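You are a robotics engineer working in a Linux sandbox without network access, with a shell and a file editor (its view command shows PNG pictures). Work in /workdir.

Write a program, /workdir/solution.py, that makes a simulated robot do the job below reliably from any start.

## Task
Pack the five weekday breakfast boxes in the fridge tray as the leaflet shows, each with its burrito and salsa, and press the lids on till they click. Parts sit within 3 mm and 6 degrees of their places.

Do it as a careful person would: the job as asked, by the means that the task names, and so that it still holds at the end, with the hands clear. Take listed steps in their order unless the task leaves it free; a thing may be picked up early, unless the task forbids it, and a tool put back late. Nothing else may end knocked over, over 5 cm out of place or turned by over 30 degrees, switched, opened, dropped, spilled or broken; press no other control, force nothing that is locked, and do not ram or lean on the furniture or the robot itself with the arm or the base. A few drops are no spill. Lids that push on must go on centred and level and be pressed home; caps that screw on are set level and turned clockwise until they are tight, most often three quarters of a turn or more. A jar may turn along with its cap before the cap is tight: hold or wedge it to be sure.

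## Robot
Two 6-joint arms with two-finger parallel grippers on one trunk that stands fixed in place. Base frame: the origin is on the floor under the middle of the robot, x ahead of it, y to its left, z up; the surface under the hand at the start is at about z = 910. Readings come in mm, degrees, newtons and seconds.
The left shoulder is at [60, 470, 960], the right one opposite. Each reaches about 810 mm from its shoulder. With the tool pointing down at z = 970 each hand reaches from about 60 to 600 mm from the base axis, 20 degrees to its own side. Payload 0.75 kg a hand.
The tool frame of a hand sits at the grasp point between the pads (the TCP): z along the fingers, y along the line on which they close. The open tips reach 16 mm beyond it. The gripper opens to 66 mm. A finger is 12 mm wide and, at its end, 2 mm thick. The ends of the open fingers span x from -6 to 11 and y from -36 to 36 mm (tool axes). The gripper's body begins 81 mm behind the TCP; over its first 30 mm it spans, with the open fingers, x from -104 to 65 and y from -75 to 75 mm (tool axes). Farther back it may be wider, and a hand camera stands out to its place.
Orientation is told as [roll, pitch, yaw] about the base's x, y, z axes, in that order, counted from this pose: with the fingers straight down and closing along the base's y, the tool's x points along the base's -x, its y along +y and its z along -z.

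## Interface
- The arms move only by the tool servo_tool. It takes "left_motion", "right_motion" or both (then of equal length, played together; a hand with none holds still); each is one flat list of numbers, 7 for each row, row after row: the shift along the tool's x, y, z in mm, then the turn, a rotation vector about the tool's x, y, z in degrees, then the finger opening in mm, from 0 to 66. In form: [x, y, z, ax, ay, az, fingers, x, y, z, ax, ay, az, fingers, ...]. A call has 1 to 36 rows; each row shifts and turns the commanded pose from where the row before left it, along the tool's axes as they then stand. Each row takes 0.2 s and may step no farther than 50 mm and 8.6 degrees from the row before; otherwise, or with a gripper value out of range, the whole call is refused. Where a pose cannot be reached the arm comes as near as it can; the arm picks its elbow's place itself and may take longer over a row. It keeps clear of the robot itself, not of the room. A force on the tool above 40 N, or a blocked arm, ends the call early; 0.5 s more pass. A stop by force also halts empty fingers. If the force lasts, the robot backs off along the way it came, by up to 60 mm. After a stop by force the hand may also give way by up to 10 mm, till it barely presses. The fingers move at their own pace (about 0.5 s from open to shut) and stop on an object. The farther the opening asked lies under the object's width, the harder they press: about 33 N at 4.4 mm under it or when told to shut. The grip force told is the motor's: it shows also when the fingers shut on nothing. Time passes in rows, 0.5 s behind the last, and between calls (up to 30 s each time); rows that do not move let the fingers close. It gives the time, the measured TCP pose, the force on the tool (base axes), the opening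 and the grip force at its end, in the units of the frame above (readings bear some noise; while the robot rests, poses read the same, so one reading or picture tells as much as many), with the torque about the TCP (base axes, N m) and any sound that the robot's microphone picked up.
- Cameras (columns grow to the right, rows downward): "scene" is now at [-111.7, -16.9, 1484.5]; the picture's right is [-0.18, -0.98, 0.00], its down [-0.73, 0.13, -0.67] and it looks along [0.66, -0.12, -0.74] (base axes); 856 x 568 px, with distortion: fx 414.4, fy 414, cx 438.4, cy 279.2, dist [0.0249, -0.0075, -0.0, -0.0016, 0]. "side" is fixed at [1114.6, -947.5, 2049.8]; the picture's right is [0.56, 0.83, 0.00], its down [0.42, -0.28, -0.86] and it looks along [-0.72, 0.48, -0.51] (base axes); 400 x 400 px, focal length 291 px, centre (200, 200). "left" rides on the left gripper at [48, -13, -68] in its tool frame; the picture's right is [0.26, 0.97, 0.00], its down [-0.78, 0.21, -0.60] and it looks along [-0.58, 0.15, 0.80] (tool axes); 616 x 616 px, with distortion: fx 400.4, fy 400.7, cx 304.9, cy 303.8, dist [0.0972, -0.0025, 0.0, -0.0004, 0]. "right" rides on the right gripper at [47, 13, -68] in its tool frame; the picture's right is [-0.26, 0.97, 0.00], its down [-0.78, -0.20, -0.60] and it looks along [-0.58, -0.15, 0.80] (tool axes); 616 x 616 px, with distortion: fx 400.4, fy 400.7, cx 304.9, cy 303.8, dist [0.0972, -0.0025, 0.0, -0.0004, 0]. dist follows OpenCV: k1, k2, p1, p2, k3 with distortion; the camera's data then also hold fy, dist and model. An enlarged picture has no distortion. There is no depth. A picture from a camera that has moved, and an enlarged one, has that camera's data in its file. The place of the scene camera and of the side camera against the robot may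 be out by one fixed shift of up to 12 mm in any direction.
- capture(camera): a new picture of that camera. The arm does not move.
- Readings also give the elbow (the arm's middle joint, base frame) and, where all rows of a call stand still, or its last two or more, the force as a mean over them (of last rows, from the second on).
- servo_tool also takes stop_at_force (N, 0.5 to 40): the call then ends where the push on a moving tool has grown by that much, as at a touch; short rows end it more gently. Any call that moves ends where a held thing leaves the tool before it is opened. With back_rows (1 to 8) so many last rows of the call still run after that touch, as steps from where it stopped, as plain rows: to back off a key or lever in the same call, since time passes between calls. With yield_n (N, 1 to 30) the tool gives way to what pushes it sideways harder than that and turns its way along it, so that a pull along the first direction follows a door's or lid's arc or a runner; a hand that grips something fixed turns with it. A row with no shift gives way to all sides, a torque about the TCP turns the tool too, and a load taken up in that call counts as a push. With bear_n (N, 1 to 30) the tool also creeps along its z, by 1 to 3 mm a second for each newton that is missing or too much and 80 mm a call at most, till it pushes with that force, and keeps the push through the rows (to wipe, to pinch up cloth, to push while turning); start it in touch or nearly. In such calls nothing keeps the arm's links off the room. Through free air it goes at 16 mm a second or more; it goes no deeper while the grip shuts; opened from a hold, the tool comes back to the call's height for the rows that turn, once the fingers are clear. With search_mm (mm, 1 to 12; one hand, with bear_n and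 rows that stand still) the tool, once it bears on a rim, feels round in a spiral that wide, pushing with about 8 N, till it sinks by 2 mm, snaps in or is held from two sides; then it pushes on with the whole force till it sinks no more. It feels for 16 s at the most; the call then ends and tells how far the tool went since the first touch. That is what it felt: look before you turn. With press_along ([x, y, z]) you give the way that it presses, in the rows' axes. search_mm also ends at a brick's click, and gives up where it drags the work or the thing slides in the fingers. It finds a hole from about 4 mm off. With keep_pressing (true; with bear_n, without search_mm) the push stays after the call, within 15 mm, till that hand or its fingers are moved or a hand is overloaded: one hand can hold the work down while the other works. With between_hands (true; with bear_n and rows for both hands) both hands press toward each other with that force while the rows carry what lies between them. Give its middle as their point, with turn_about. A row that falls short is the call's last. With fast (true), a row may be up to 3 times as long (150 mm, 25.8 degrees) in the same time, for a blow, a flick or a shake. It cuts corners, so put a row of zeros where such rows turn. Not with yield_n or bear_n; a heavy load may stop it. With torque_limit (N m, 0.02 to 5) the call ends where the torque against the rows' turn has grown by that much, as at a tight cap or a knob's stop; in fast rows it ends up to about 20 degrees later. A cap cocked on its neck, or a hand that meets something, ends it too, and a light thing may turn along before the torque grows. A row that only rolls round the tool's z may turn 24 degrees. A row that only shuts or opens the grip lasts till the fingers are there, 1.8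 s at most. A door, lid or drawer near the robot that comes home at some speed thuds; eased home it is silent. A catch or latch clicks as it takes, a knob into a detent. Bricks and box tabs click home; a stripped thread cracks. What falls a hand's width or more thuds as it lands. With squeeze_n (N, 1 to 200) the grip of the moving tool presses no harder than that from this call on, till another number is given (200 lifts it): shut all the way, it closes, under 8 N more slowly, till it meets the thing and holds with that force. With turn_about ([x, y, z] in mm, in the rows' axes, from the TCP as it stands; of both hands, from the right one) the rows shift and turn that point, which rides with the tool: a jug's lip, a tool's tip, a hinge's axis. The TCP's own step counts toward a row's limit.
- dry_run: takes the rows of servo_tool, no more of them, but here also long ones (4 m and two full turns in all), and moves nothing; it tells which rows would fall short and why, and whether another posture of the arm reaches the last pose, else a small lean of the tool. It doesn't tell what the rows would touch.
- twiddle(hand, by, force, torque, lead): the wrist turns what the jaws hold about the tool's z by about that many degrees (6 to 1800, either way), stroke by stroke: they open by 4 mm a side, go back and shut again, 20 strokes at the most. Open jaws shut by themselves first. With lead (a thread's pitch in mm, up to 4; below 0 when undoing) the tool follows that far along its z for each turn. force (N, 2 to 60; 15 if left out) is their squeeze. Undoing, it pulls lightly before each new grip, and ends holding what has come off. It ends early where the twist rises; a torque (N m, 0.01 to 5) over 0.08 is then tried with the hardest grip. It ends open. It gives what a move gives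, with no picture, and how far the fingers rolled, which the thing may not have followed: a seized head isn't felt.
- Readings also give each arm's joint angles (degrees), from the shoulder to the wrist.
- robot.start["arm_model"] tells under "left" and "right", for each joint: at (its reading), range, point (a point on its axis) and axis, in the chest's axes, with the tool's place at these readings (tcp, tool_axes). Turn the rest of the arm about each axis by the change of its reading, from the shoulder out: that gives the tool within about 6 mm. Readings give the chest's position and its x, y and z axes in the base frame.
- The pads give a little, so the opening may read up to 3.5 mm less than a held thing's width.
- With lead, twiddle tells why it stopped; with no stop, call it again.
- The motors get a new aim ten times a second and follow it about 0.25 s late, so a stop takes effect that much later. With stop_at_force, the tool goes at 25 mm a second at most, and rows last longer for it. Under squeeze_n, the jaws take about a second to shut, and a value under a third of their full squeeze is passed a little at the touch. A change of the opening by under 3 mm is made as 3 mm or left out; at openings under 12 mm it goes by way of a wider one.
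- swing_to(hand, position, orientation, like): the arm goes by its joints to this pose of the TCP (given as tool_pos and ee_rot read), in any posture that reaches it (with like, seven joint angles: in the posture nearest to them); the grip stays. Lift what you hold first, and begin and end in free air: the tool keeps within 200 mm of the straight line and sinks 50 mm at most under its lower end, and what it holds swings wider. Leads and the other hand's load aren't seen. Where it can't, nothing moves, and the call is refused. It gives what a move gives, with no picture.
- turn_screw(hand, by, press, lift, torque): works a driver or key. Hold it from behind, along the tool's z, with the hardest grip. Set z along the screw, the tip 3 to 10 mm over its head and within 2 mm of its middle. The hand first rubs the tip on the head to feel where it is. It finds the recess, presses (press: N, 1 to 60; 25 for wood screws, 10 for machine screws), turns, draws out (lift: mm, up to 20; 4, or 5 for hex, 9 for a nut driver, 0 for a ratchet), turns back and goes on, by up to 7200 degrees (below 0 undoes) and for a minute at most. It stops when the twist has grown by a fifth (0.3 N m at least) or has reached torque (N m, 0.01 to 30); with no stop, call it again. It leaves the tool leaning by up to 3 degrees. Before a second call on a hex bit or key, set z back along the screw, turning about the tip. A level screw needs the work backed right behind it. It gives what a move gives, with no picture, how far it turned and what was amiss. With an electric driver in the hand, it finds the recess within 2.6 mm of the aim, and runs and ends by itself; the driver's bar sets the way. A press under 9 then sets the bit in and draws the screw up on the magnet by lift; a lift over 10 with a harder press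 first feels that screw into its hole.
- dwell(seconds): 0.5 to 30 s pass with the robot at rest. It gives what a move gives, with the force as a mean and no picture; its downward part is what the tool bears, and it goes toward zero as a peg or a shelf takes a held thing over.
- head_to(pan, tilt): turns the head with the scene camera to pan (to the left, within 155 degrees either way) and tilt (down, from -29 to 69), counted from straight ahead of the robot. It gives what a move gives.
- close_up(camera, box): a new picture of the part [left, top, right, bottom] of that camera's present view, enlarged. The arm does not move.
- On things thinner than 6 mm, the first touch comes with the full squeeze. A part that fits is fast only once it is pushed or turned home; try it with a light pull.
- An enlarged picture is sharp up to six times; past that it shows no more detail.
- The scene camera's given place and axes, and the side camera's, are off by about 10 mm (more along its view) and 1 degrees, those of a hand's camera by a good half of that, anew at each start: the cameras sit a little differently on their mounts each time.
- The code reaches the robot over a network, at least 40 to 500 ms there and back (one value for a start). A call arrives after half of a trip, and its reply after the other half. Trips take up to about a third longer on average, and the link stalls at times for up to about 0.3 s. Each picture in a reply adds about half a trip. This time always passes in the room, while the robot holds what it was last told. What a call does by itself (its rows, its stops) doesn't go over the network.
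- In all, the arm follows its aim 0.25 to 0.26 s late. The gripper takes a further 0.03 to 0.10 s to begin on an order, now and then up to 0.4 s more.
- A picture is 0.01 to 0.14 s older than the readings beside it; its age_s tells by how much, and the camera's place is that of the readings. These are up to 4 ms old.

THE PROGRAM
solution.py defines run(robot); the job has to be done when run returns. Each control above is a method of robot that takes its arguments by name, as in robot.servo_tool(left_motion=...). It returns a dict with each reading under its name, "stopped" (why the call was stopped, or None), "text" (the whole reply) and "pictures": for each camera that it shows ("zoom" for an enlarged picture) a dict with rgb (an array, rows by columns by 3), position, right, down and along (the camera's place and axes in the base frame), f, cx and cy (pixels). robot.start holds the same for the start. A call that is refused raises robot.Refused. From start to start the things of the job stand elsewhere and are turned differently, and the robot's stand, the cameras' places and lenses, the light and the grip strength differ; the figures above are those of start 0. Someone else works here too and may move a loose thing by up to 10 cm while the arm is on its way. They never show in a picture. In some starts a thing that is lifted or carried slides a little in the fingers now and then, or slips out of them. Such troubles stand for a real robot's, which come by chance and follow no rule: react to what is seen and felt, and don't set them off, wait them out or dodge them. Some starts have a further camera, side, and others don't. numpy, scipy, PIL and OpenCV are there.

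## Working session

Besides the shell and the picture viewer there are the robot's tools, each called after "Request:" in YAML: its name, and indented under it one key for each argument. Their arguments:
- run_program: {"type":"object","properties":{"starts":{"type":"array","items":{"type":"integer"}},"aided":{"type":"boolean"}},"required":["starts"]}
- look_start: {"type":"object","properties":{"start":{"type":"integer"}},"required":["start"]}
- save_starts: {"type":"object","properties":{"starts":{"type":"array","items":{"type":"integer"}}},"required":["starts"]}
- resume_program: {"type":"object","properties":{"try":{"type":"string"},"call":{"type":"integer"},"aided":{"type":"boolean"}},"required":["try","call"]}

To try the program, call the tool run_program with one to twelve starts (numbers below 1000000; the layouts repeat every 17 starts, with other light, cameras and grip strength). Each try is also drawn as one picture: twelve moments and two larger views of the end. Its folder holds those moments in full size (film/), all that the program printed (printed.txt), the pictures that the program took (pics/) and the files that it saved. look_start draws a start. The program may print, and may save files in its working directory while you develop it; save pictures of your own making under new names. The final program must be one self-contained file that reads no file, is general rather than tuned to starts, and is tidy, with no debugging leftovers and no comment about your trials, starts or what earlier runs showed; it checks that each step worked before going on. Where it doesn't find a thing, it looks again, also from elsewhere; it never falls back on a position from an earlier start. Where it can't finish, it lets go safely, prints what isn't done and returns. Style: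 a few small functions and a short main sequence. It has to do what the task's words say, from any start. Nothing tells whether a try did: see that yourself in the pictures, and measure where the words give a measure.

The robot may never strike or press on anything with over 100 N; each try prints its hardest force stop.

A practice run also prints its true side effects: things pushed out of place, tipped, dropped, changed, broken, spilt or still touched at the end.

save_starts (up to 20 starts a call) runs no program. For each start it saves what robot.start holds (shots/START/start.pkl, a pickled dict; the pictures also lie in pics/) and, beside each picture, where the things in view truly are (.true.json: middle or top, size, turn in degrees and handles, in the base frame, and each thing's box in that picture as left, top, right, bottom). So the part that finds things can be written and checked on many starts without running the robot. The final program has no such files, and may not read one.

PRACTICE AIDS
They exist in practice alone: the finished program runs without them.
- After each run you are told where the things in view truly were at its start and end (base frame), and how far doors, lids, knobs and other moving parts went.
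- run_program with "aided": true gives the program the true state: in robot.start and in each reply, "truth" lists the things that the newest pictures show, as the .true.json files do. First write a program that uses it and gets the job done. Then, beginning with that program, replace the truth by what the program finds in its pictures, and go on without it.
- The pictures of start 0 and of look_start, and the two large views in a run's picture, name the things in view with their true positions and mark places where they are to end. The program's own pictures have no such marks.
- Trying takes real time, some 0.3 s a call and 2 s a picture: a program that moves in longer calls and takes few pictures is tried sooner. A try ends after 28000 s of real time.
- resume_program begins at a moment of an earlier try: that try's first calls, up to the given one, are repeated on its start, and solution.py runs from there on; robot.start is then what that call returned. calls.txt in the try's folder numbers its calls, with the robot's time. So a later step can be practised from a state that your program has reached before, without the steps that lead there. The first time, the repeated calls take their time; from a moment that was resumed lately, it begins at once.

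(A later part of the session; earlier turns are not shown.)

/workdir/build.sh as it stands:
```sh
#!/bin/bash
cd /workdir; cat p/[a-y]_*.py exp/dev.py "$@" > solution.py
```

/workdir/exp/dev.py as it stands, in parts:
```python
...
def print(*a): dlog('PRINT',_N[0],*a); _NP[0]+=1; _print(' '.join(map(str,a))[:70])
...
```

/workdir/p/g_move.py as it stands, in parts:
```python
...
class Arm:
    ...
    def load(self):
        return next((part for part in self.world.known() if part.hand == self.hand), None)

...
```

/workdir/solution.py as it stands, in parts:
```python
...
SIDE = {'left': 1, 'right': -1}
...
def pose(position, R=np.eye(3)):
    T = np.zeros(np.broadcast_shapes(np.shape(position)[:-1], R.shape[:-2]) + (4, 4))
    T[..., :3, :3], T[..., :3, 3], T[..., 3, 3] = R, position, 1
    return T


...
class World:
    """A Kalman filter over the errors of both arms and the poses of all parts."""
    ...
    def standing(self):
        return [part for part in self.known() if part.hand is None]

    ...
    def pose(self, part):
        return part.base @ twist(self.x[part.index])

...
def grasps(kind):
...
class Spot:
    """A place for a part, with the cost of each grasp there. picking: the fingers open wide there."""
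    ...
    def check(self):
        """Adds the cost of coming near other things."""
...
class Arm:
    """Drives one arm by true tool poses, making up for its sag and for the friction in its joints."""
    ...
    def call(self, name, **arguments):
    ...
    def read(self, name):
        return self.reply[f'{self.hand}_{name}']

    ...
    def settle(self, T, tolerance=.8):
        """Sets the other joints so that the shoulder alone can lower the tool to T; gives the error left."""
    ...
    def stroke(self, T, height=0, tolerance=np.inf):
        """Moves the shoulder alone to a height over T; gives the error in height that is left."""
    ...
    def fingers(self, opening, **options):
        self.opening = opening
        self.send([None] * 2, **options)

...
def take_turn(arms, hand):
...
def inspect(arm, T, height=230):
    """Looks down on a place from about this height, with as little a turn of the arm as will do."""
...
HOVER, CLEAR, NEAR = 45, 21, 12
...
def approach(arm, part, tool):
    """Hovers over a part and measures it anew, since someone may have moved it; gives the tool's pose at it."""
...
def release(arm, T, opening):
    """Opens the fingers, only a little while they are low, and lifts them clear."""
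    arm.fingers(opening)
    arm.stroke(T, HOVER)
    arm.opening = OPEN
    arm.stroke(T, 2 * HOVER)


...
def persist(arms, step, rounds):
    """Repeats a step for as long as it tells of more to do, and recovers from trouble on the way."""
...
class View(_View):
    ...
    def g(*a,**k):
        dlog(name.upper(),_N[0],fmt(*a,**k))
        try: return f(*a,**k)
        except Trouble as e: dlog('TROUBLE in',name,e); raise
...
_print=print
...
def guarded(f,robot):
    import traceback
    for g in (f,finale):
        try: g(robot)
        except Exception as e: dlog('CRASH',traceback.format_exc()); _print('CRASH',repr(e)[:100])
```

```bash
cd /workdir && cat p/i_job.py; cat exp/dev.py
```

```text
# ---------------------------------------------------------------- picking and placing

HOVER, CLEAR, NEAR = 45, 21, 12
SQUEEZE = {'box': 25, 'burrito': 12, 'cup': 12, 'lid': 15}
SNUG = {'box': 1.8, 'burrito': 2.4, 'cup': 2.2}       # a part that lands farther off is set in anew


def offset(kind, A, B):
    """How far apart two poses of a part are: level distance and turn."""
    D = inv(B) @ A
    return norm(D[:2, 3]), abs(wrap(heading(D), {'box': 360, 'cup': 1e-6}.get(kind, 180)))


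def alike(kind, T, other):
    """Of the poses in which a part looks as it does at T, the nearest to the other."""
    turns = T @ pose([0, 0, 0], turn(2, np.arange(0, 360, {'box': 360, 'cup': 1}.get(kind, 180))))
    return turns[(turns[:, :3, :3] * other[:3, :3]).sum((1, 2)).argmax()]


def vagueness(arm, part):
    """The standard error of the part's place against this hand."""
    x, y, *_, yaw = np.diag(arm.world.spread(arm, part))
    return np.sqrt(x + y + yaw * (part.kind != 'cup') * np.radians(SIZE[part.kind][0]) ** 2)


def slipping(world, part, doubt):
    """The root of a covariance for a held part that may slide (along, across, up) and turn about the fingertips."""
    back = inv(world.pose(part)) @ pose(TIP)
    R = np.c_[np.cross(back[:3, 1], [0, 0, 1]), back[:3, 1], [0, 0, 1]]
    lever, turning = np.radians(np.cross(back[:3, 3], np.eye(3)).T), R * (.15 if part.kind == 'cup' else 1)
    return np.block([[R, lever @ turning], [0 * R, turning]]) * doubt


def approach(arm, part, tool):
    """Hovers over a part and measures it anew, since someone may have moved it; gives the tool's pose at it."""
    world, expected, opening = arm.world, arm.world.pose(part), arm.opening

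    def seen_there(fits):
        if part.base is None or np.greater(offset(part.kind, world.pose(part), expected), (6, 5)).any():
            raise Trouble(f'the {part} has moved')
        return part in fits

    arm.travel(arm.hover(tool, HOVER))
    world.loosen(part, resting(3, 2))
    seen = seen_there(arm.look())
    if not seen or vagueness(arm, part) > 1.2:
        if not any(seen_there(inspect(arm, expected, height)) or seen for height in (200, 290)) and part.last is None:
            world.lose(part, expected)
            raise Trouble(f'the {part} is not to be seen')
        arm.opening = opening
        arm.travel(arm.hover(tool, HOVER))
        seen_there(arm.look())
    return arm.within_reach(alike(part.kind, world.pose(part), expected) @ inv(expected) @ tool, 3)


def holds(arm, grasp):
    return max(grasp.width - 7, 1) < arm.read('opening') < grasp.width + 5


def seize(arm, part, grasp, T):
    """Lowers the open fingers from just above the tool pose T, and closes them on the part."""
    world = arm.world
    arm.settle(T, 1.5)
    for attempt in range(3):
        arm.stroke(T, CLEAR)
        arm.settle(T, 1)
        if abs(arm.stroke(T, 0, 1.2)) < 4 and arm.astray(T) < 3:
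            break
    else:
        raise Trouble(f'the fingers did not get down at the {part}')
    arm.fingers(0, squeeze_n=SQUEEZE[part.kind] if grasp.width > 10 else 200)
    held, pinched = inv(arm.pose()) @ world.pose(part) @ grasp.sag, grasp.width < 10
    if not pinched:                   # the fingers have centred it
        middle = apply(inv(held), TIP[None]) * [part.kind != 'cup', 0, 1]
        held = pose(apply(held, middle)[0] * [0, -1, 0]) @ held
    world.put(part, held, np.zeros(6), arm.hand)
    world.loosen(part, slipping(world, part, [1, 1.5, 1, 4, 2, 2] if pinched else [.7, .4, .7, .6, 1.5, 1.5]))


def pick(arm, part, grasp, tool):
    arm.opening = grasp.opening
    T = approach(arm, part, tool)
    seize(arm, part, grasp, T)
    arm.origin = arm.pose()
    if not holds(arm, grasp):
        raise Trouble(f'the fingers missed the {part}')
    arm.stroke(T, HOVER)
    check_load(arm, part, grasp)


def check_load(arm, part, grasp):
    """Measures how the part sits in the fingers, where it may have slid."""
    world = arm.world
    arm.look()
    held, before = world.pose(part), (world.x.copy(), world.P.copy())
    world.loosen(part, slipping(world, part, [.8, .15, .8, .3, 1.5, .3]))
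    fit = track(world, arm.view, part, slipping(world, part, [5, .3, 5, 1, 8, 1]))
    slide = untwist(inv(held) @ world.pose(part))
    if part.kind in ('burrito', 'lid') and norm(slide[:3]) < 3.5 and norm(slide[3:]) < 5.5:
        world.x, world.P = before     # their faint edges tell no more than the grasp did
    if not holds(arm, grasp) or (fit and fit.good.mean() < .5 and len(part.failed) < 4):
        raise Trouble(f'the {part} has slipped')


def release(arm, T, opening):
    """Opens the fingers, only a little while they are low, and lifts them clear."""
    arm.fingers(opening)
    arm.stroke(T, HOVER)
    arm.opening = OPEN
    arm.stroke(T, 2 * HOVER)


def lower(arm, T, opening, slack):
    """Lowers the load from just above T, and anew if it meets something or comes down off its aim."""
    points = hand_points(opening)[0]
    heights = [h for h in np.arange(-.5, 9) if clearance(arm.world, apply(raised(T, h), points)).min() > 1.2]
    blocked = 0
    for limit in (slack, slack + .3, slack + .6, np.inf):
        if not heights or blocked == 2:
            break
        if arm.settle(T) < 2.5:
            down = arm.stroke(T, heights[0], 2) < 3.5
            if arm.world.clicks or (down and norm(arm.misses(arm.q, T).mean(0)[:2]) < limit):
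                return True
            blocked += not down
        arm.stroke(T, NEAR)
    return False


def place(arm, part, grasp, target, tool):
    """Sets the held part down with the tool near the given pose; target() tells where, by the newest pictures."""
    world = arm.world
    level = target()[2, 3] - TABLE
    capping, packing = level > 20, 1 < level < 12

    def aim():
        T = alike(part.kind, target(), tool @ world.pose(part)) @ inv(world.pose(part))
        return arm.within_reach(T, .7 if capping or packing else 8)

    arm.travel(arm.hover(aim(), HOVER))
    if capping:                       # a clear lid can't be made out over the tray
        arm.look()
    else:
        check_load(arm, part, grasp)
    if arm.settle(aim()) > 3.5 or arm.stroke(aim(), NEAR, 6) > 6:
        raise Trouble(f'the {part} does not get over its place')
    if not capping:
        check_load(arm, part, grasp)
    T, opening = aim(), min(arm.read('opening') + (5 if grasp.width > 10 else 14), OPEN)
    if not holds(arm, grasp) or not lower(arm, T, opening, 1 if packing else np.inf):
        raise Trouble(f'the {part} does not go down')
    down = arm.pose() @ world.pose(part)
    world.put(part, pose([*down[:2, 3], target()[2, 3]], turn(2, heading(down))), [1.5, 1.5, 1, .7, .7, 1.5])
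    release(arm, T, opening)
    if capping:
        return
    if part not in arm.look():
        inspect(arm, down, 200)
    if part.base is None:
        raise Trouble(f'the {part} is not where it was put')


# ---------------------------------------------------------------- working with the fingertips

def touch(arms, part, options):
    """Brings the fingertips just short of a part in the cheapest of these ways; gives arm, way and tool pose."""
    world = arms['left'].world
    spot = Spot(world, part, world.pose(part), options, part.kind == 'box').check()
    costs = spot.costs.min(0) + [option.cost for option in options]
    if np.isinf(costs.min()):
        raise Trouble(f'no hand reaches the {part}')
    option, T = options[costs.argmin()], spot.tool(costs.argmin())
    arm = take_turn(arms, option.hand)
    arm.opening = option.opening if option.width else 0
    if part.day is None:
        T = approach(arm, part, T)
    else:
        arm.travel(arm.hover(T, HOVER))
    arm.settle(T, 1.5)
    arm.stroke(T, NEAR)
    arm.settle(T, 1.5)
    return arm, option, T


def drag(arms, part):
    """Draws a lid or a box that lies too far for a carry toward the robot."""
    world, pinch = arms['left'].world, part.kind == 'box'
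    part.tries += 1
    arm, rake, T = touch(arms, part, tugs() if pinch else rakes())
    rake.cost += 1
    arm.stroke(T, 0, 2)
    way = (T @ inv(rake.T))[:3, :3] @ rake.way
    end = pose(way) @ T
    world.lose(part, pose(way / 2) @ world.pose(part))
    if pinch:
        arm.fingers(0, squeeze_n=200)
    arm.follow(world.aim(arm.hand, np.array(arm.straight(T, end, 6))), 0, (0, 0, 0 if rake.width else -3))
    if pinch:
        arm.fingers(rake.opening)
    arm.stroke(end, HOVER)
    part.failed.clear()
    inspect(arm, part.last, 250)


def press(arms, lid):
    """Presses on a lid, and harder if it does not click."""
    arm, _, T = touch(arms, lid, presses())
    for force in (20, 28, 32):
        arm.stroke(T, 1)
        arm.bear(force)
        arm.stroke(T, NEAR)
        if arm.world.clicks:
            break
    arm.stroke(T, HOVER)


def shut(arms, lid, grasp, tool):
    """Presses a lid home; one that won't click is taken off again, to be set on anew."""
    world = arms['left'].world
    if not world.clicks:
        persist(arms, lambda arms: press(arms, lid), 3)
    lid.clicked = world.clicks > 0
    if not lid.clicked:
        arm, T = take_turn(arms, grasp.hand), alike('lid', world.pose(lid), tool @ inv(grasp.T)) @ grasp.T
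        arm.opening = grasp.opening
        arm.travel(arm.hover(T, HOVER))
        seize(arm, lid, grasp, raised(T, 6))
        arm.stroke(T, HOVER)
        raise Trouble('a lid did not click')


# ---------------------------------------------------------------- the job

def accept(world, part, day, limit):
    """Counts a part as packed if it sits within the limit; the more often it didn't, the less strict the test."""
    limits = np.array([limit, limit + 1.5]) + .2 * part.tries
    good = part.base is not None and all((offset(part.kind, world.pose(part), T) < limits).all()
                                         for T in seats(world, part.kind, day))
    part.day, part.tries = (day, part.tries) if good else (None, part.tries + 1)
    return good


def review(arm, tool, day):
    """Measures a day's box from where this hand will bring the lid; tells if all still sits well."""
    world = arm.world
    packed = [world.filled(kind, day) for kind in ('box', 'burrito', 'cup')]
    arm.opening = OPEN
    arm.travel(arm.hover(tool, 90))
    arm.look()
    for part in packed:
        world.loosen(part, resting(1.5, 1))
        track(world, arm.view, part, resting(6, 4))
    return all(accept(world, part, day, 2.8) for part in packed if part.base is not None) \
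        and all(part.day == day for part in packed)


def carry(arms, part, day):
    """Takes a part one leg of the way to its place; False if no way leads there."""
    world = arms['left'].world
    goal = goal_pose(world, part.kind, day)
    close = offset(part.kind, world.pose(part), goal)[0] < 10
    strays = [other for other in beneath(world, part.kind, goal, 0) if other.day is None and other is not world.tray]
    cost, grasp, start, spot = plan(world, part, goal)
    if cost == np.inf or (set(strays) - {part} and not close):
        return close and accept(world, part, day, 3)
    arm, index, last = take_turn(arms, grasp.hand), start.options.index(grasp), spot.T is goal
    if last and part.kind == 'lid' and not review(arm, spot.tool(index), day):
        return True
    part.failed.append(grasp)         # stays if the carry fails, so that the next try differs
    pick(arm, part, grasp, start.tool(index))
    world.clicks = 0
    place(arm, part, grasp, lambda: goal_pose(world, part.kind, day) if last else spot.T, spot.tool(index))
    if last and part.kind == 'lid':
        part.day = day
        shut(arms, part, grasp, spot.tool(index))
    elif last:
        accept(world, part, day, SNUG[part.kind])
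    part.failed.clear()
    return True


def fill(arms, kind, days):
    """Does the next thing toward filling these days with parts of one kind; False if nothing can be done."""
    world = arms['left'].world
    loose = [part for part in world.standing() if part.kind == kind and part.day is None and part.tries < 8]
    from_left = sum(world.pose(part)[1, 3] for part in loose) > 0
    for day in sorted(days, reverse=from_left):       # the far end first, so that no load passes over finished work
        goal = goal_pose(world, kind, day)
        for part in sorted(loose, key=lambda part: norm((world.pose(part) - goal)[:3, 3])):
            if part.hue == LEAFLET[kind][day] and carry(arms, part, day):
                return True
    far = [part for part in loose
           if kind in ('box', 'lid') and world.pose(part)[0, 3] > 560 and world.pose(part)[2, 3] < TABLE + 3]
    if far:
        drag(arms, min(far, key=lambda part: world.pose(part)[0, 3]))
    return bool(far)


def advance(arms):
    """Does the next thing in the leaflet's order; False if nothing is left that can be done."""
    world, ready = arms['left'].world, range(5)
    for part in world.parts:
        if part.base is None and part.tries < 6:
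            part.tries += 3 * (not seek(arms, part))
            return True
    for kind in LEAFLET:
        days = [day for day in ready if not world.filled(kind, day)]
        if days and fill(arms, kind, days):
            return True
        ready = [day for day in ready if day not in days]
    return False


def recover(arms):
    """Frees the hands after trouble: what one holds goes back to where it was taken up."""
    for arm in arms.values():
        part = arm.load()
        if part:
            arm.call('dwell', seconds=2)          # fingers that have lost it come to shut
        if part and arm.read('opening') > 1:
            arm.travel(arm.hover(arm.origin, HOVER))
            arm.settle(arm.origin, 2)
            arm.stroke(arm.origin, 1, 3)
        here = arm.pose()
        if part:
            arm.world.lose(part, here @ arm.world.pose(part))
        if part or here[2, 3] < SAFE + HOVER:
            release(arm, here, min(arm.read('opening') + 6, OPEN))
            inspect(arm, pose([*here[:2, 3], TABLE]), 290)


def look_round(arms):
    for arm in arms.values():
        arm.swing(inverse(arm.hand, vantage(arm.hand, 380, SIDE[arm.hand] * 440, 1230, SIDE[arm.hand] * 30, 25)))
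        arm.look()
    survey(arms, arm.world.parts)
    if arm.world.tray.base is not None:
        arm.world.leaflet = leaflet_span(arm.world)
    return arm.world.tray.base is None


def stand_clear(arms):
    recover(arms)
    for arm in arms.values():
        park(arm)


def let_go(arms):
    """The last resort: sets a load that could not be taken back down right where it hangs."""
    for arm in arms.values():
        if arm.load():
            lowest = apply(arm.pose() @ arm.world.pose(arm.load()), corners(arm.load().kind))[:, 2].min()
            arm.stroke(raised(arm.pose(), TABLE - lowest), 1, 3)
            release(arm, arm.pose(), OPEN)


def persist(arms, step, rounds):
    """Repeats a step for as long as it tells of more to do, and recovers from trouble on the way."""
    troubled = False
    for _ in range(rounds):
        try:
            if troubled:
                recover(arms)
            troubled = False
            if not step(arms):
                return
        except Trouble as trouble:
            print('Trying again:', trouble)
            troubled = True


def run(robot):
    world = World()
    arms = {hand: Arm(robot, world, hand) for hand in SIDE}
    persist(arms, look_round, 3)
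    if world.tray.base is not None:
        persist(arms, advance, 90)
    persist(arms, stand_clear, 4)
    persist(arms, let_go, 1)
    missing = [f'{DAYS[day]} {kind}' for kind in LEAFLET for day in range(5) if not world.filled(kind, day)]
    missing += [f'{DAYS[lid.day]} click' for lid in world.parts if lid.kind == 'lid' and lid.day is not None
                and not lid.clicked]
    print('Not done: ' + ', '.join(missing) if missing else 'All five boxes are packed and their lids have clicked.')


import pickle as _pk, time as _tm
_LOG=open('log.txt','w'); _N=[0]; _T0=_tm.time()
def dlog(*a): _LOG.write(' '.join(map(str,a))+'\n'); _LOG.flush()
np.set_printoptions(precision=1,suppress=True,linewidth=200)
def snapshot(w): return dict(x=w.x.copy(),P=w.P.astype(np.float32),parts=[(p.base,p.hand,p.day,p.tries) for p in w.parts],last_q=dict(w.last_q),leaflet=w.leaflet)
_last={}; _TR=[None]
def tdiff(r):
    out=[]
    for t in r.get('truth') or []:
        c=np.array(t['centre']); k=t['name'].split()[-1][:3]
        near=[(norm(c-v),kk) for kk,v in _last.items() if kk[0]==k]
        dist,key=min(near) if near else (1e9,None)
        if dist>20: _last[(k,len(_last))]=c
        elif dist>0:
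            if c[2]<943 and abs(c[2]-_last[key][2])<2: out.append(f'{k}{c.astype(int).tolist()}{(c-_last[key]).astype(int).tolist()}')
            _last[key]=c
    if out: dlog('   ~',_N[0],*out)
_call=Arm.call
def _dcall(self,name,**a):
    r=_call(self,name,**a); _N[0]+=1
    tdiff(r); _TR[0]=r.get('truth')
    if name=='dwell': dlog('   dwell',_N[0])
    extra=[l for l in r['text'].split('\n') if l and not l.startswith(('t:','left','right','chest','head'))]
    extra=[l for l in extra if not l.startswith('stops so far')]+[l for l in r['text'].split('\n') if 'out of reach' in l]
    if r.get('stopped') or (extra and name!='capture'): dlog('   !',_N[0],name,r.get('stopped'),extra)
    return r
Arm.call=_dcall
_look=Arm.look
def _dlook(self,*a,**k):
    t=_tm.process_time(); p=self.load(); before=p and self.world.pose(p); known=self.world.known(); f=_look(self,*a,**k); now=self.world.known()
    dlog('  look',_N[0],self.hand[0],'t=%.0f'%self.reply['t'],' '.join('%s%s:%.2f/%d'%(p.hue[0],p.kind[:3],x.match,x.seen) for p,x in f.items()),
         *['+'+str(q)+tr(q,self.world) for q in now if q not in known],*['LOST '+str(q) for q in known if q not in now]); return f
Arm.look=_dlook
_View=View
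class View(_View):
    def __init__(self,lens,reply,hand):
        _View.__init__(self,lens,reply,hand); p=self.lens
        pic=dict(p); pic['rgb']=cv2.imencode('.png',p['rgb'])[1]
        with open('looks.pkl','ab') as f: _pk.dump(dict(n=_N[0],hand=hand,pic=pic,reply=reply,truth=_TR[0],world=snapshot(_W[0])),f)
_W=[None]; _winit=World.__init__
def _dinit(self): _winit(self); _W[0]=self
World.__init__=_dinit
def perr(arm,T):
    A=arm.pose(); return np.r_[apply(A,TIP[None])[0]-apply(T,TIP[None])[0],untwist(inv(T)@A)[3:]]
_settle=Arm.settle
def _dsettle(self,T,*a,**k):
    n=_N[0]; r=_settle(self,T,*a,**k); dlog('   settle',_N[0],'%.1f'%r,'n',_N[0]-n,'d=%.0f'%norm(self.world.wrist(self.hand,T))); return r
Arm.settle=_dsettle
_stroke=Arm.stroke
def _dstroke(self,T,h=0,*a,**k):
    n=_N[0]; r=_stroke(self,T,h,*a,**k)
    if h<20: dlog('   stroke',_N[0],h,'%.1f'%r,'n',_N[0]-n,self.misses(self.levelled(T),T)[:2].ravel(),'F',self.read('ft_force'))
    return r
Arm.stroke=_dstroke
_fingers=Arm.fingers
def _dfingers(self,o,**k):
    n=self.reply['t']; r=_fingers(self,o,**k); dlog('   fingers',_N[0],o,'->',self.read('opening'),self.read('grip_force'),'%.1fs'%(self.reply['t']-n)); return r
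Arm.fingers=_dfingers
def desc(g):
    t=np.degrees(np.arctan2(np.hypot(*g.T[:2,2]),-g.T[2,2]))*np.sign(g.T[2,0]+1e-9); tip=apply(g.T,TIP[None])[0]
    return f"{g.hand[0].upper()}{'p' if g.width<10 else ''}{tip[0]:.0f}/{t:.0f}"
def show(w):
    for p in w.parts: dlog(' ',p,'?' if p.base is None else '%.1f %.1f %.1f %.1f'%(*w.pose(p)[:3,3],heading(w.pose(p))),p.hand or '',p.day)
def tr(part,w):
    return '?' if part.base is None else '(%.0f,%.0f,%.0f,%.0f)'%(*w.pose(part)[:3,3],heading(w.pose(part)))
def _wrap(name,fmt):
    f=globals()[name]
    def g(*a,**k):
        dlog(name.upper(),_N[0],fmt(*a,**k))
        try: return f(*a,**k)
        except Trouble as e: dlog('TROUBLE in',name,e); raise
    globals()[name]=g
_wrap('pick',lambda arm,part,g,T:f'{part} {tr(part,arm.world)} {desc(g)}')
_wrap('drag',lambda arms,lid:tr(lid,_W[0])); _wrap('press',lambda arms,lid:tr(lid,_W[0])); _wrap('recover',lambda arms:''); _wrap('survey',lambda arms,w:len(w))
_wrap('inspect',lambda arm,T,h=0:T[:2,3])
_place=place
def place(arm,part,grasp,target,tool):
    dlog('PLACE',_N[0],part,target()[:3,3],round(heading(target())))
    try: _place(arm,part,grasp,target,tool)
    except Trouble as e: dlog('TROUBLE in place',e); raise
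    dlog('   result',untwist(inv(target())@alike(part.kind,arm.world.pose(part),target())))
_snaps={}
_advance=advance
def advance(arms):
    _snaps[_N[0]]=dict(world=snapshot(_W[0]),arms={h:dict(sent=a.sent,opening=a.opening,trim=a.trim.copy(),origin=a.origin) for h,a in arms.items()})
    with open('snaps.pkl','ab') as f: _pk.dump((_N[0],_snaps.pop(_N[0])),f)
    dlog('ADVANCE',_N[0])
    if _NP[0]>MAXTROUBLE or max(a.reply['t'] for a in arms.values())>MAXT: _print('DEV CAP'); return False
    return _advance(arms)
_NP=[0]; MAXTROUBLE=14; MAXT=3600
_send=Arm.send
def _dsend(self,c,**k):
    return _send(self,c,**k)
Arm.send=_dsend
_send2=Arm.send
def _dsend2(self,c,**k):
    q0=self.q.copy()
    try: return _send2(self,c,**k)
    finally:
        with open('moves.pkl','ab') as f: _pk.dump(dict(n=_N[0],hand=self.hand,q0=q0,c=c,q=self.q.copy(),F=self.read('ft_force'),trim=self.trim.copy()),f)
Arm.send=_dsend2
_bear=Arm.bear
def _dbear(self,f):
    a=self.pose(); _bear(self,f); dlog('   bear',_N[0],f,'tip',apply(self.pose(),TIP[None])[0],'by',apply(self.pose(),TIP[None])[0]-apply(a,TIP[None])[0],self.read('ft_force'))
Arm.bear=_dbear
_touch=touch
def touch(arms,lid,options):
    r=_touch(arms,lid,options); dlog('   touch',desc(r[1]),r[1].way,apply(r[2],TIP[None])[0]); return r
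_accept=accept
def accept(world,part,day,*a):
    r=_accept(world,part,day,*a)
    dlog('   ACCEPT' if part.day==day else '   REJECT',part,day,*([untwist(inv(T)@alike(part.kind,world.pose(part),T))[[0,1,2,5]] for T in seats(world,part.kind,day)] if part.base is not None else [])); return r
_wrap('seek',lambda arms,p:f'{p} {None if p.last is None else p.last[:2,3]}')
_check=check_load
def check_load(arm,part,grasp):
    b=arm.world.pose(part); _F.clear()
    try: _check(arm,part,grasp)
    finally: dlog('   load',_N[0],_F.get(part),'held',untwist(inv(b)@arm.world.pose(part)),'op',arm.read('opening'))
_F={}; _track=track
def track(world,view,part,leeway=None):
    f=_track(world,view,part,leeway); _F[part]=f and '%.2f/%d'%(f.match,f.seen); return f
_wrap('review',lambda arm,T,day:day); _wrap('shut',lambda arms,lid,g,T:f'{lid.day} clicks {_W[0].clicks}')
_print=print
def print(*a): dlog('PRINT',_N[0],*a); _NP[0]+=1; _print(' '.join(map(str,a))[:70])
def finale(robot):
    show(_W[0]); T=[]
    for c in ('scene','side','left','right'):
        try: T+=robot.capture(camera=c).get('truth') or []
        except robot.Refused: pass
    _pk.dump(dict(world=snapshot(_W[0]),truth=T,start=robot.start.get('truth'),t=robot.dwell(seconds=.5)['t']),open('end.pkl','wb'))
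_run=run
def run(robot):
    guarded(_run,robot)
def guarded(f,robot):
    import traceback
    for g in (f,finale):
        try: g(robot)
        except Exception as e: dlog('CRASH',traceback.format_exc()); _print('CRASH',repr(e)[:100])
```

```bash
cd /workdir && cat > exp/dent.py <<'EOF'

def _dent(robot):
    world = World()
    arms = {hand: Arm(robot, world, hand) for hand in SIDE}
    persist(arms, look_round, 3)
    for kind in ('burrito', 'cup'):
        parts=[p for p in world.standing() if p.kind==kind]
        best=None
        for part in parts:
            opts=grasps(kind)
            s=Spot(world, part, world.pose(part), opts, True).check()
            c=s.costs.min(0)+[g.cost for g in opts]
            if best is None or c.min()<best[0]: best=(c.min(),part,opts[c.argmin()],s.tool(c.argmin()))
        _,part,grasp,tool=best
        arm=take_turn(arms,grasp.hand)
        arm.opening=grasp.opening
        T=approach(arm,part,tool)
        arm.settle(T,1.5); arm.stroke(T,CLEAR); arm.settle(T,1); arm.stroke(T,0,1.2)
        out=[]
        for f in (3,5,3,12,3,200,3):
            arm.fingers(0,squeeze_n=f); arm.call('dwell',seconds=2)
            out.append((f,arm.read('opening'),arm.read('grip_force')))
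            arm.fingers(grasp.opening)
        _print(kind,out)
        release(arm,T,grasp.opening)
        inspect(arm,world.pose(part),200)
    persist(arms, stand_clear, 4)
def run(robot):
    guarded(_dent,robot)
EOF
./build.sh exp/dent.py && python3 -c "import ast;ast.parse(open('solution.py').read())" && echo ok
```

```text
ok
```

Request:
run_program:
  starts: [70]
  aided: true

```text
start 70: the program ran to its end; ended at 255 s after 121 calls; force stops 0; side effects: none; picture: runs/035_start70/film.png
truly, at the start (base frame, mm): fridge tray middle [548.0, -85.0, 918.0], turned -89.0 degrees; breakfast box middle [421.0, 309.0, 926.0], turned -174.0 degrees; red-taped burrito middle [354.0, 160.0, 931.0], turned -95.0 degrees; salsa cup middle [328.0, -209.0, 930.0], turned -80.0 degrees; breakfast box middle [632.0, 254.0, 926.0], turned 167.0 degrees; green-taped burrito middle [359.0, -137.0, 931.0], turned -79.0 degrees; salsa cup middle [399.0, -208.0, 930.0], turned -88.0 degrees; breakfast box middle [784.0, 241.0, 926.0], turned -58.0 degrees; red-taped burrito middle [367.0, 6.0, 931.0], turned -95.0 degrees; salsa cup middle [402.0, -342.0, 930.0], turned -81.0 degrees; breakfast box middle [317.0, 350.0, 926.0], turned -169.0 degrees; green-taped burrito middle [349.0, 74.0, 931.0], turned -97.0 degrees; salsa cup middle [310.0, -346.0, 930.0], turned -92.0 degrees; breakfast box middle [516.0, 279.0, 926.0], turned -177.0 degrees; red-taped burrito middle [346.0, -66.0, 931.0], turned -90.0 degrees; salsa cup middle [306.0, -277.0, 930.0], turned -168.0 degrees
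truly, at the end (base frame, mm): fridge tray middle [548.0, -85.0, 918.0], turned -89.0 degrees; breakfast box middle [421.0, 309.0, 926.0], turned -174.0 degrees; red-taped burrito middle [354.0, 160.0, 931.0], turned -95.0 degrees; salsa cup middle [328.0, -209.0, 930.0], turned -80.0 degrees; breakfast box middle [632.0, 254.0, 926.0], turned 167.0 degrees; green-taped burrito middle [359.0, -137.0, 931.0], turned -79.0 degrees; salsa cup middle [399.0, -208.0, 930.0], turned -88.0 degrees; breakfast box middle [784.0, 241.0, 926.0], turned -58.0 degrees; red-taped burrito middle [367.0, 6.0, 931.0], turned -95.0 degrees; salsa cup middle [402.0, -342.0, 930.0], turned -81.0 degrees; breakfast box middle [317.0, 350.0, 926.0], turned -169.0 degrees; green-taped burrito middle [349.0, 74.0, 931.0], turned -97.0 degrees; salsa cup middle [311.0, -346.0, 930.0], turned -92.0 degrees; breakfast box middle [516.0, 279.0, 926.0], turned -177.0 degrees; red-taped burrito middle [346.0, -66.0, 931.0], turned -90.0 degrees; salsa cup middle [306.0, -277.0, 930.0], turned -168.0 degrees
burrito [(3, 40.6, 4.1), (5, 40.6, 5.1), (3, 40.9, 3.5), (12, 40.3, 9.6), (3, 40.6, 4.3), (200, 37.6, 23.8), (3, 38.9, 3.7)]
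cup [(3, 41.6, 4.7), (5, 41.6, 5.7), (3, 41.6, 2.3), (12, 41.2, 10.4), (3, 41.6, 3.6), (200, 40.9, 27.2), (3, 41.9, 2.1)]
```

```bash
cd /workdir && python3 - <<'EOF'
s=open('exp/dent.py').read()
s=s.replace("for kind in ('burrito', 'cup'):","for kind in ('burrito',):")
s=s.replace("""        for f in (3,5,3,12,3,200,3):
            arm.fingers(0,squeeze_n=f); arm.call('dwell',seconds=2)
            out.append((f,arm.read('opening'),arm.read('grip_force')))
            arm.fingers(grasp.opening)
""","""        for f in (3,3,3,6,3,3,3,9,3,3,3,12,3,3,3,12,3,3,3,16,3,3,3,20,3,3,3,200,3,3,3):
            arm.fingers(0,squeeze_n=f); o=[];g=[]
            for k in range(4):
                arm.call('dwell',seconds=.5 if f<4 else 5); o.append(arm.read('opening')); g.append(arm.read('grip_force'))
            out.append('%d:%.2f/%.1f'%(f,np.mean(o),np.mean(g)))
            arm.fingers(grasp.opening)
        arm.call('dwell',seconds=30); arm.fingers(0,squeeze_n=3); arm.call('dwell',seconds=2); out.append(str(arm.read('opening'))); arm.fingers(grasp.opening)
        out=' '.join(out)
""")
open('exp/dent.py','w').write(s)
EOF
./build.sh exp/dent.py && python3 -c "import ast;ast.parse(open('solution.py').read())" && echo ok
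```

```text
ok
```

Request:
run_program:
  starts: [70]
  aided: true

```text
start 70: the program ran to its end; ended at 531 s after 255 calls; force stops 0; side effects: none; picture: runs/036_start70/film.png
truly, at the start (base frame, mm): fridge tray middle [548.0, -85.0, 918.0], turned -89.0 degrees; breakfast box middle [421.0, 309.0, 926.0], turned -174.0 degrees; red-taped burrito middle [354.0, 160.0, 931.0], turned -95.0 degrees; salsa cup middle [328.0, -209.0, 930.0], turned -80.0 degrees; breakfast box middle [632.0, 254.0, 926.0], turned 167.0 degrees; green-taped burrito middle [359.0, -137.0, 931.0], turned -79.0 degrees; salsa cup middle [399.0, -208.0, 930.0], turned -88.0 degrees; breakfast box middle [784.0, 241.0, 926.0], turned -58.0 degrees; red-taped burrito middle [367.0, 6.0, 931.0], turned -95.0 degrees; salsa cup middle [402.0, -342.0, 930.0], turned -81.0 degrees; breakfast box middle [317.0, 350.0, 926.0], turned -169.0 degrees; green-taped burrito middle [349.0, 74.0, 931.0], turned -97.0 degrees; salsa cup middle [310.0, -346.0, 930.0], turned -92.0 degrees; breakfast box middle [516.0, 279.0, 926.0], turned -177.0 degrees; red-taped burrito middle [346.0, -66.0, 931.0], turned -90.0 degrees; salsa cup middle [306.0, -277.0, 930.0], turned -168.0 degrees
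truly, at the end (base frame, mm): fridge tray middle [548.0, -85.0, 918.0], turned -89.0 degrees; breakfast box middle [421.0, 309.0, 926.0], turned -174.0 degrees; red-taped burrito middle [356.0, 159.0, 931.0], turned -95.0 degrees; salsa cup middle [328.0, -209.0, 930.0], turned -80.0 degrees; breakfast box middle [632.0, 254.0, 926.0], turned 167.0 degrees; green-taped burrito middle [359.0, -137.0, 931.0], turned -79.0 degrees; salsa cup middle [399.0, -208.0, 930.0], turned -88.0 degrees; breakfast box middle [784.0, 241.0, 926.0], turned -58.0 degrees; red-taped burrito middle [367.0, 6.0, 931.0], turned -95.0 degrees; salsa cup middle [402.0, -342.0, 930.0], turned -81.0 degrees; breakfast box middle [317.0, 350.0, 926.0], turned -169.0 degrees; green-taped burrito middle [349.0, 74.0, 931.0], turned -97.0 degrees; salsa cup middle [310.0, -346.0, 930.0], turned -92.0 degrees; breakfast box middle [516.0, 279.0, 926.0], turned -177.0 degrees; red-taped burrito middle [346.0, -66.0, 931.0], turned -90.0 degrees; salsa cup middle [306.0, -277.0, 930.0], turned -168.0 degrees
burrito 3:40.60/4.8 3:40.90/3.3 3:40.60/4.5 6:40.60/5.9 3:40.90/3.3 3:40.60/4.6 3:40.90/3.4 9:40.30/7.8 3:40.60/3.9 3:40.60/5.0 3:40.90/3.5 12:40.30/10.2 3:40.60/4.2 3:40.90/3.1 3:40.60/4.7 12:40.30/10.0 3:40.60/4.5 3:40.90/3.4 3:40.60/4.9 16:39.60/15.2 3:40.90/3.5 3:40.60/4.5 3:40.90/3.3 20:39.60/15.9 3:40.90/3.4 3:40.60/5.0 3:40.90/3.2 200:37.60/24.4 3:39.30/2.2 3:38.90/3.3 3:38.90/3.5 38.9
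```

```bash
cd /workdir; python3 - <<'EOF'
import glob,pickle,re,numpy as np
for d in sorted(glob.glob('runs/03[0-4]_*')+glob.glob('runs/02*')):
    try: e=pickle.load(open(d+'/end.pkl','rb'))
    except Exception: continue
    s=[t for t in (e['start'] or []) if 'tray' in t['name']]; t=[t for t in e['truth'] if 'tray' in t['name']]
    L=open(d+'/log.txt').read()
    pr=re.findall(r'PRINT \d+ Trying again: (.*)',L)
    print(d[5:], (np.array(t[0]['centre'])-s[0]['centre']).tolist() if s and t else '-', 'adv',L.count('ADVANCE'),'t %.0f'%e['t'], [p[:34] for p in pr if 'moved' in p or 'seen' in p or 'slipped' in p])
EOF
```

```text
030_start18 [-2.0, 1.0, 0.0] adv 59 t 3374 ['the green burrito has slipped', 'the green burrito has slipped', 'the green burrito has slipped', 'the green burrito has slipped', 'the green burrito has slipped', 'the red burrito has moved', 'the red burrito has moved', 'the red burrito has moved', 'the red burrito has moved', 'the red burrito has moved', 'the red burrito has moved', 'the red burrito has moved', 'the red burrito has moved', 'the red burrito has moved', 'the red burrito has moved', 'the red burrito has moved', 'the red burrito has moved']
030_start20 [1.0, 1.0, 0.0] adv 90 t 4622 ['the red burrito has slipped', 'the green burrito has slipped', 'the green burrito has slipped', 'the green burrito has slipped', 'the green burrito has slipped', 'the green burrito has slipped', 'the green burrito has slipped', 'the green burrito has slipped', 'the green burrito has slipped', 'the green burrito has slipped', 'the green burrito has slipped', 'the green burrito has slipped', 'the green burrito has slipped', 'the green burrito has slipped', 'the green burrito has slipped', 'the green burrito has slipped', 'the green burrito has slipped', 'the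 green burrito has slipped', 'the green burrito has slipped', 'the green burrito has slipped', 'the green burrito has slipped', 'the green burrito has slipped', 'the green burrito has slipped', 'the green burrito has slipped', 'the green burrito has slipped', 'the green burrito has slipped', 'the green burrito has slipped', 'the green burrito has slipped', 'the green burrito has slipped', 'the green burrito has slipped', 'the green burrito has slipped', 'the green burrito has slipped', 'the green burrito has slipped', 'the green burrito has slipped', 'the green burrito has slipped', 'the green burrito has slipped', 'the green burrito has slipped', 'the green burrito has slipped', 'the green burrito has slipped', 'the green burrito has slipped']
030_start22 [-1.0, 1.0, 0.0] adv 88 t 5003 ['the yellow box has slipped', 'the yellow box has slipped', 'the yellow box has slipped', 'the yellow box has slipped', 'the yellow box has slipped', 'the yellow box has slipped', 'the yellow box has slipped', 'the yellow box has slipped', 'the yellow box has slipped', 'the yellow box has slipped', 'the yellow box has slipped', 'the yellow box has slipped', 'the yellow box has slipped', 'the yellow box has slipped', 'the yellow box has slipped', 'the yellow box has slipped', 'the yellow box has slipped', 'the yellow box has slipped', 'the red burrito has slipped', 'the red burrito has slipped', 'the red burrito has moved', 'the red burrito has slipped', 'the red burrito has moved', 'the red burrito has moved', 'the red burrito has slipped', 'the red burrito has moved', 'the red burrito has slipped', 'the red burrito has moved', 'the red burrito has slipped', 'the green burrito has slipped', 'the green burrito has slipped', 'the green burrito has slipped', 'the red burrito has moved']
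030_start25 [0.0, 0.0, 0.0] adv 30 t 1875 ['the green burrito has slipped', 'the green burrito has slipped']
030_start27 [-2.0, 0.0, 0.0] adv 90 t 4872 ['the yellow box has slipped', 'the yellow box has slipped', 'the yellow box has slipped', 'the yellow box has slipped', 'the yellow box has slipped', 'the yellow box has slipped', 'the yellow box has slipped', 'the yellow box has slipped', 'the yellow box has slipped', 'the yellow box has slipped', 'the yellow box has slipped', 'the yellow box has slipped', 'the yellow box has slipped', 'the yellow box has slipped', 'the green burrito has slipped', 'the green burrito has moved', 'the green burrito has slipped', 'the green burrito has moved', 'the green burrito has moved', 'the green burrito has slipped', 'the green burrito has slipped', 'the green burrito has slipped', 'the green burrito has slipped', 'the green burrito has slipped', 'the green burrito has moved', 'the green burrito has moved', 'the green burrito has slipped', 'the green burrito has slipped', 'the green burrito has slipped', 'the green burrito has slipped', 'the green burrito has moved', 'the green burrito has slipped', 'the green burrito has slipped', 'the green burrito has moved', 'the green burrito has slipped', 'the green burrito has slipped', 'the green burrito has slipped', 'the green burrito has slipped', 'the green burrito has slipped', 'the green burrito has slipped', 'the green burrito has slipped', 'the green burrito has moved']
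030_start28 [1.0, 0.0, 0.0] adv 41 t 2474 ['the red burrito has slipped', 'the red burrito has slipped', 'the red burrito has slipped', 'the green burrito has slipped', 'the green burrito has slipped', 'the green burrito has slipped', 'the green burrito has slipped', 'the green burrito has slipped', 'the green burrito has slipped', 'the red burrito has slipped', 'the red burrito has slipped']
030_start31 [1.0, 0.0, 0.0] adv 44 t 2522 ['the blue box has moved', 'the green burrito has slipped', 'the green burrito has slipped', 'the green burrito has slipped', 'the green burrito has moved', 'the clear lid has slipped']
030_start32 [1.0, 1.0, 0.0] adv 86 t 5677 ['the orange box has slipped', 'the orange box has slipped', 'the orange box has slipped', 'the green burrito has slipped', 'the green burrito has slipped', 'the green burrito has slipped', 'the green burrito has slipped', 'the green burrito has slipped', 'the green burrito has slipped', 'the green burrito has slipped', 'the green burrito has slipped', 'the green burrito has slipped', 'the green burrito has slipped', 'the green burrito has slipped', 'the green burrito has slipped', 'the green burrito has slipped', 'the green burrito has slipped', 'the green burrito has slipped', 'the green burrito has slipped', 'the green burrito has slipped', 'the green burrito has slipped', 'the green burrito has slipped', 'the green burrito has slipped', 'the green burrito has slipped', 'the green burrito has slipped', 'the red burrito has slipped', 'the red burrito has slipped']
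031_start3 [0.0, 0.0, 0.0] adv 0 t 304 []
032_start22 [0.0, 0.0, 0.0] adv 31 t 1733 ['the red box has slipped']
032_start34 [1.0, 0.0, 0.0] adv 34 t 1897 []
032_start36 [1.0, 0.0, 0.0] adv 36 t 2125 ['the green box has moved', 'the clear lid has slipped', 'the clear lid has slipped']
032_start38 [1.0, 0.0, 0.0] adv 32 t 2034 []
032_start40 [0.0, 0.0, 0.0] adv 31 t 1768 ['the red burrito has moved', 'the red cup has moved']
032_start41 [0.0, 0.0, 0.0] adv 31 t 2065 []
032_start43 [0.0, 0.0, 0.0] adv 28 t 1646 []
032_start46 [0.0, 0.0, 0.0] adv 32 t 1838 []
032_start47 [0.0, 0.0, 0.0] adv 35 t 2283 []
032_start50 [1.0, 0.0, 0.0] adv 28 t 1450 ['the yellow box has moved', 'the clear lid has slipped', 'the clear lid has slipped']
033_start52 [0.0, 0.0, 0.0] adv 29 t 1901 ['the red cup has moved']
033_start54 [0.0, 0.0, 0.0] adv 27 t 1637 ['the red burrito has moved']
033_start55 [1.0, 0.0, 0.0] adv 15 t 2121 []
033_start56 [0.0, 0.0, 0.0] adv 31 t 1762 ['the blue box has moved']
033_start57 [0.0, 0.0, 0.0] adv 28 t 1859 []
033_start58 [0.0, 0.0, 0.0] adv 26 t 1648 []
033_start59 [0.0, 0.0, 0.0] adv 3 t 565 []
033_start61 [1.0, 0.0, 0.0] adv 34 t 2331 ['the green box has moved']
033_start62 [0.0, 0.0, 0.0] adv 24 t 1450 []
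033_start65 [1.0, 0.0, 0.0] adv 30 t 2148 ['the yellow box has moved', 'the yellow box has moved']
033_start66 [0.0, 0.0, 0.0] adv 29 t 1672 []
033_start67 [1.0, 1.0, 0.0] adv 27 t 1678 []
034_start69 [1.0, 0.0, 0.0] adv 33 t 1849 []
034_start70 [0.0, 0.0, 0.0] adv 30 t 1888 ['the clear lid has slipped']
034_start71 [1.0, 1.0, 0.0] adv 29 t 1810 ['the green cup has moved']
034_start72 [0.0, 0.0, 0.0] adv 36 t 2184 ['the red burrito has moved']
034_start74 [0.0, 0.0, 0.0] adv 29 t 1809 []
034_start76 [0.0, 0.0, 0.0] adv 30 t 1715 ['the red burrito has moved']
034_start77 [0.0, 0.0, 0.0] adv 28 t 1815 []
034_start79 [1.0, 1.0, 0.0] adv 26 t 1636 ['the red burrito has moved']
034_start80 [0.0, 0.0, 0.0] adv 30 t 1987 ['the red box has moved']
034_start81 [0.0, 0.0, 0.0] adv 33 t 2498 []
034_start82 [1.0, 1.0, 0.0] adv 28 t 1691 ['the green box has moved']
034_start83 [0.0, 0.0, 0.0] adv 31 t 1992 []
```

```bash
cd /workdir && cat exp/job_sim.py exp/smoke.py exp/score.py
```

```text
# whole job on a kinematic stand-in: checks planning and paths
import os
src=open('/workdir/exp/plan_sim.py').read().split("if __name__")[0]; exec(src); exec(open('/workdir/exp/fake.py').read())
GIVE=GIVE*0; FRICTION=FRICTION*0
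Arm.command=lambda s,q,sense=0,push=0:q
def sim(st,seed=0):
    rng=np.random.default_rng(seed+st); W=layout(st); R=Fake(st); out=[]; worst=[99,99]
    boxes=[p for p in W.known() if p.kind=='box']; src=layout((st+5+seed)%17 if (st+5+seed)%17!=11 else 0); ty=W.tray.base[1,3]
    for lid,b in zip([p for p in W.parts if p.kind=='lid'],[p for p in src.known() if p.kind=='box']):
        for k in range(100):
            T=pose([b.base[0,3],min(ty-240,-340)-rng.uniform(0,200),910],turn(2,-heading(b.base)))
            if all(distance(o.kind,apply(inv(W.pose(o)),apply(T,hull_points('lid')))).min()>8 for o in W.known()): break
        W.put(lid,T,resting(1,1))
    for p in W.known(): p.base=pose([float(os.environ.get('SHIFT',0)),0,0])@p.base
    W.leaflet=leaflet_span(W); arms={h:Arm(R,W,h) for h in SIDE}; truth={}
    def look(s):
        for p,T in truth.items():
            if p.base is None: W.put(p,T,resting(1,1))
        return {p:1 for p in W.known()}
    Arm.look=look; g=globals(); g['track']=lambda *a:None; g['vagueness']=lambda a,p:0; g['holds']=lambda a,gr:True
    def fingers(s,o,**k):
        s.opening=o if o else getattr(s,'want',3); s.send([None]*2)
    Arm.fingers=fingers
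    def mypick(arm,part,grasp,T): arm.want=grasp.width; out.append(f'{part.kind[:3]}:{desc(grasp,0)}'); _pick(arm,part,grasp,T)
    def mydrag(arms,lid):
        for a in arms.values(): a.want=3
        T=W.pose(lid); w=np.array([450,450*np.sign(T[1,3]),910])-T[:3,3]; truth[lid]=pose(w*min(1,(120 if lid.kind=='lid' else 70)/norm(w)))@T; out.append('DRAG(%.0f,%.0f,%.0f)'%(*T[:2,3],heading(T))); _drag(arms,lid)
    def travel(s,T):
        n=len(R.trace); _travel(s,T); tr=np.array([t for h,t in R.trace[n:]]); pts=np.vstack([hand_points(s.opening)[0]]+([apply(W.pose(s.load()),hull_points(s.load().kind))] if s.load() else []))
        c=clearance(W,apply(tr,pts)).min(1)[min(4,len(tr)-1):].min(); worst[0]=min(worst[0],c)
        if c<3:
            C=clearance(W,apply(tr,pts)); C[:min(4,len(tr)-1)]=99; i,j=np.unravel_index(C.argmin(),C.shape)
            out.append('CLOSE%.0f[%d/%d %s at %s]'%(c,i,len(tr),pts[j].round().astype(int).tolist(),apply(tr[i],pts[j][None])[0].round().astype(int).tolist()))
    def bear(s,f): s.world.clicks+=1
    g['pick']=mypick; g['drag']=mydrag; Arm.travel=travel; Arm.bear=bear; g['print']=lambda *a:out.append('['+' '.join(map(str,a))+']')
    for arm in arms.values(): arm.swing(inverse(arm.hand,vantage(arm.hand,380,SIDE[arm.hand]*440,1230,SIDE[arm.hand]*30,25)))
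    persist(arms,advance,90); persist(arms,stand_clear,3); out+=['NOT DONE '+str(p) for p in W.parts[1:] if p.day is None]
    del g['print']; return out,R.t,worst
_pick,_drag,_travel=pick,drag,Arm.travel
for st in map(int,sys.argv[2:]):
    t=time.time(); out,T,worst=sim(st,int(sys.argv[1])); print(st,' '.join(out),'T=%.0f'%T,'clear %.0f'%worst[0],'cpu %.0f'%(time.time()-t),flush=True)
# runs the built solution.py for a while on a kinematic stand-in that replays the pictures of a real try
import os,runpy,sys
exec(open('/workdir/exp/base.py').read()); exec(open('/workdir/exp/fake.py').read())
L=looks('017_start4'); os.makedirs('/tmp/smoke',exist_ok=True); os.chdir('/tmp/smoke')
class Stop(BaseException): pass
class F(Fake):
    n=0
    def capture(s,camera):
        s.n+=1
        if s.n>int(sys.argv[1]): raise Stop
        if camera not in SIDE: return s.reply()
        q=inverse(camera,s.T[camera]); d=min((d for d in L if d['hand']==camera),key=lambda d:norm(joints(d['reply'],camera)-q))
        pic=dict(d['pic']); pic['rgb']=cv2.imdecode(pic['rgb'],1); return dict(s.reply(),pictures={camera:pic})
    def dwell(s,seconds): return s.reply()
try: runpy.run_path('/workdir/solution.py')['run'](F(4))
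except Stop: print('smoke ok')
# errors of the packed parts by the truth saved in end.pkl
import pickle,sys,glob,numpy as np
def score(things):
    U=[]
    for t in things:
        if not any(t['name']==u['name'] and t['size']==u['size'] and np.abs(np.subtract(t['centre'],u['centre'])).max()<3 for u in U): U.append(t)
    tray=[t for t in U if 'tray' in t['name']][0]
    def local(t,ref):
        a=np.radians(ref['yaw']+90); d=np.subtract(t['centre'],ref['centre'])
        return np.array([np.cos(a)*d[0]+np.sin(a)*d[1],-np.sin(a)*d[0]+np.cos(a)*d[1]])
    kind=lambda t:'tray' if 'tray' in t['name'] else 'lid' if 'lid' in t['name'] or t['size'][2]==28 else 'box' if 'box' in t['name'] else 'bur' if 'burr' in t['name'] else 'cup' if 'cup' in t['name'] else t['name']
    rows=[]; used=[tray]; worst=0
    for day in range(5):
        y=(2-day)*86; row=[]
        box=[t for t in U if kind(t)=='box' and np.hypot(*(local(t,tray)-[8.3,y]))<25]
        for k,x,z in (('box',0,932),('bur',25.5,941),('cup',-56.5,940),('lid',0,None)):
            c=[t for t in U if kind(t)==k and np.hypot(*(local(t,tray)-[8.3+x,y]))<25]
            if not c: row.append(k+' -'); continue
            t=c[0]; used.append(t); e=local(t,tray)-[8.3+x,y]; f=local(t,box[0])-[x,0] if box and k!='box' else e
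            dy=0 if k=='cup' else (t['yaw']-tray['yaw']+90)%180-90; dz=t['centre'][2]-(z or 956); tilt=t['tilt']-(90 if k=='bur' else 0)
            bad=max(np.hypot(*e),np.hypot(*f))>3 or abs(dy)>5 or abs(dz)>1.5 or abs(tilt)>2; worst=max(worst,np.hypot(*e),np.hypot(*f))
            row.append('%s%s(%.1f,%.1f)%s%s%s%s'%('!!' if bad else '',k,*e,'' if k=='box' else '/%.1f'%np.hypot(*f),' a%d'%dy if abs(dy)>1 else '',' z%d'%t['centre'][2] if abs(dz)>.5 else '',' t%d'%tilt if tilt else ''))
        rows.append('  '.join(row))
    return rows,[(t['name'],t['centre']) for t in U if not any(t is u for u in used)],worst
if __name__=='__main__':
  for run in sorted(glob.glob(f'/workdir/runs/{sys.argv[1]}*')):
    try: d=pickle.load(open(run+'/end.pkl','rb'))
    except Exception as e: print(run,e); continue
    rows,rest,worst=score(d['truth']); print(run.split('/')[-1],'t=%.0f'%d['t'],'worst %.1f'%worst,rest)
    for r in rows:
        if '!!' in r or ' -' in r[:-4] or len(sys.argv)>2: print('   ',r)
```

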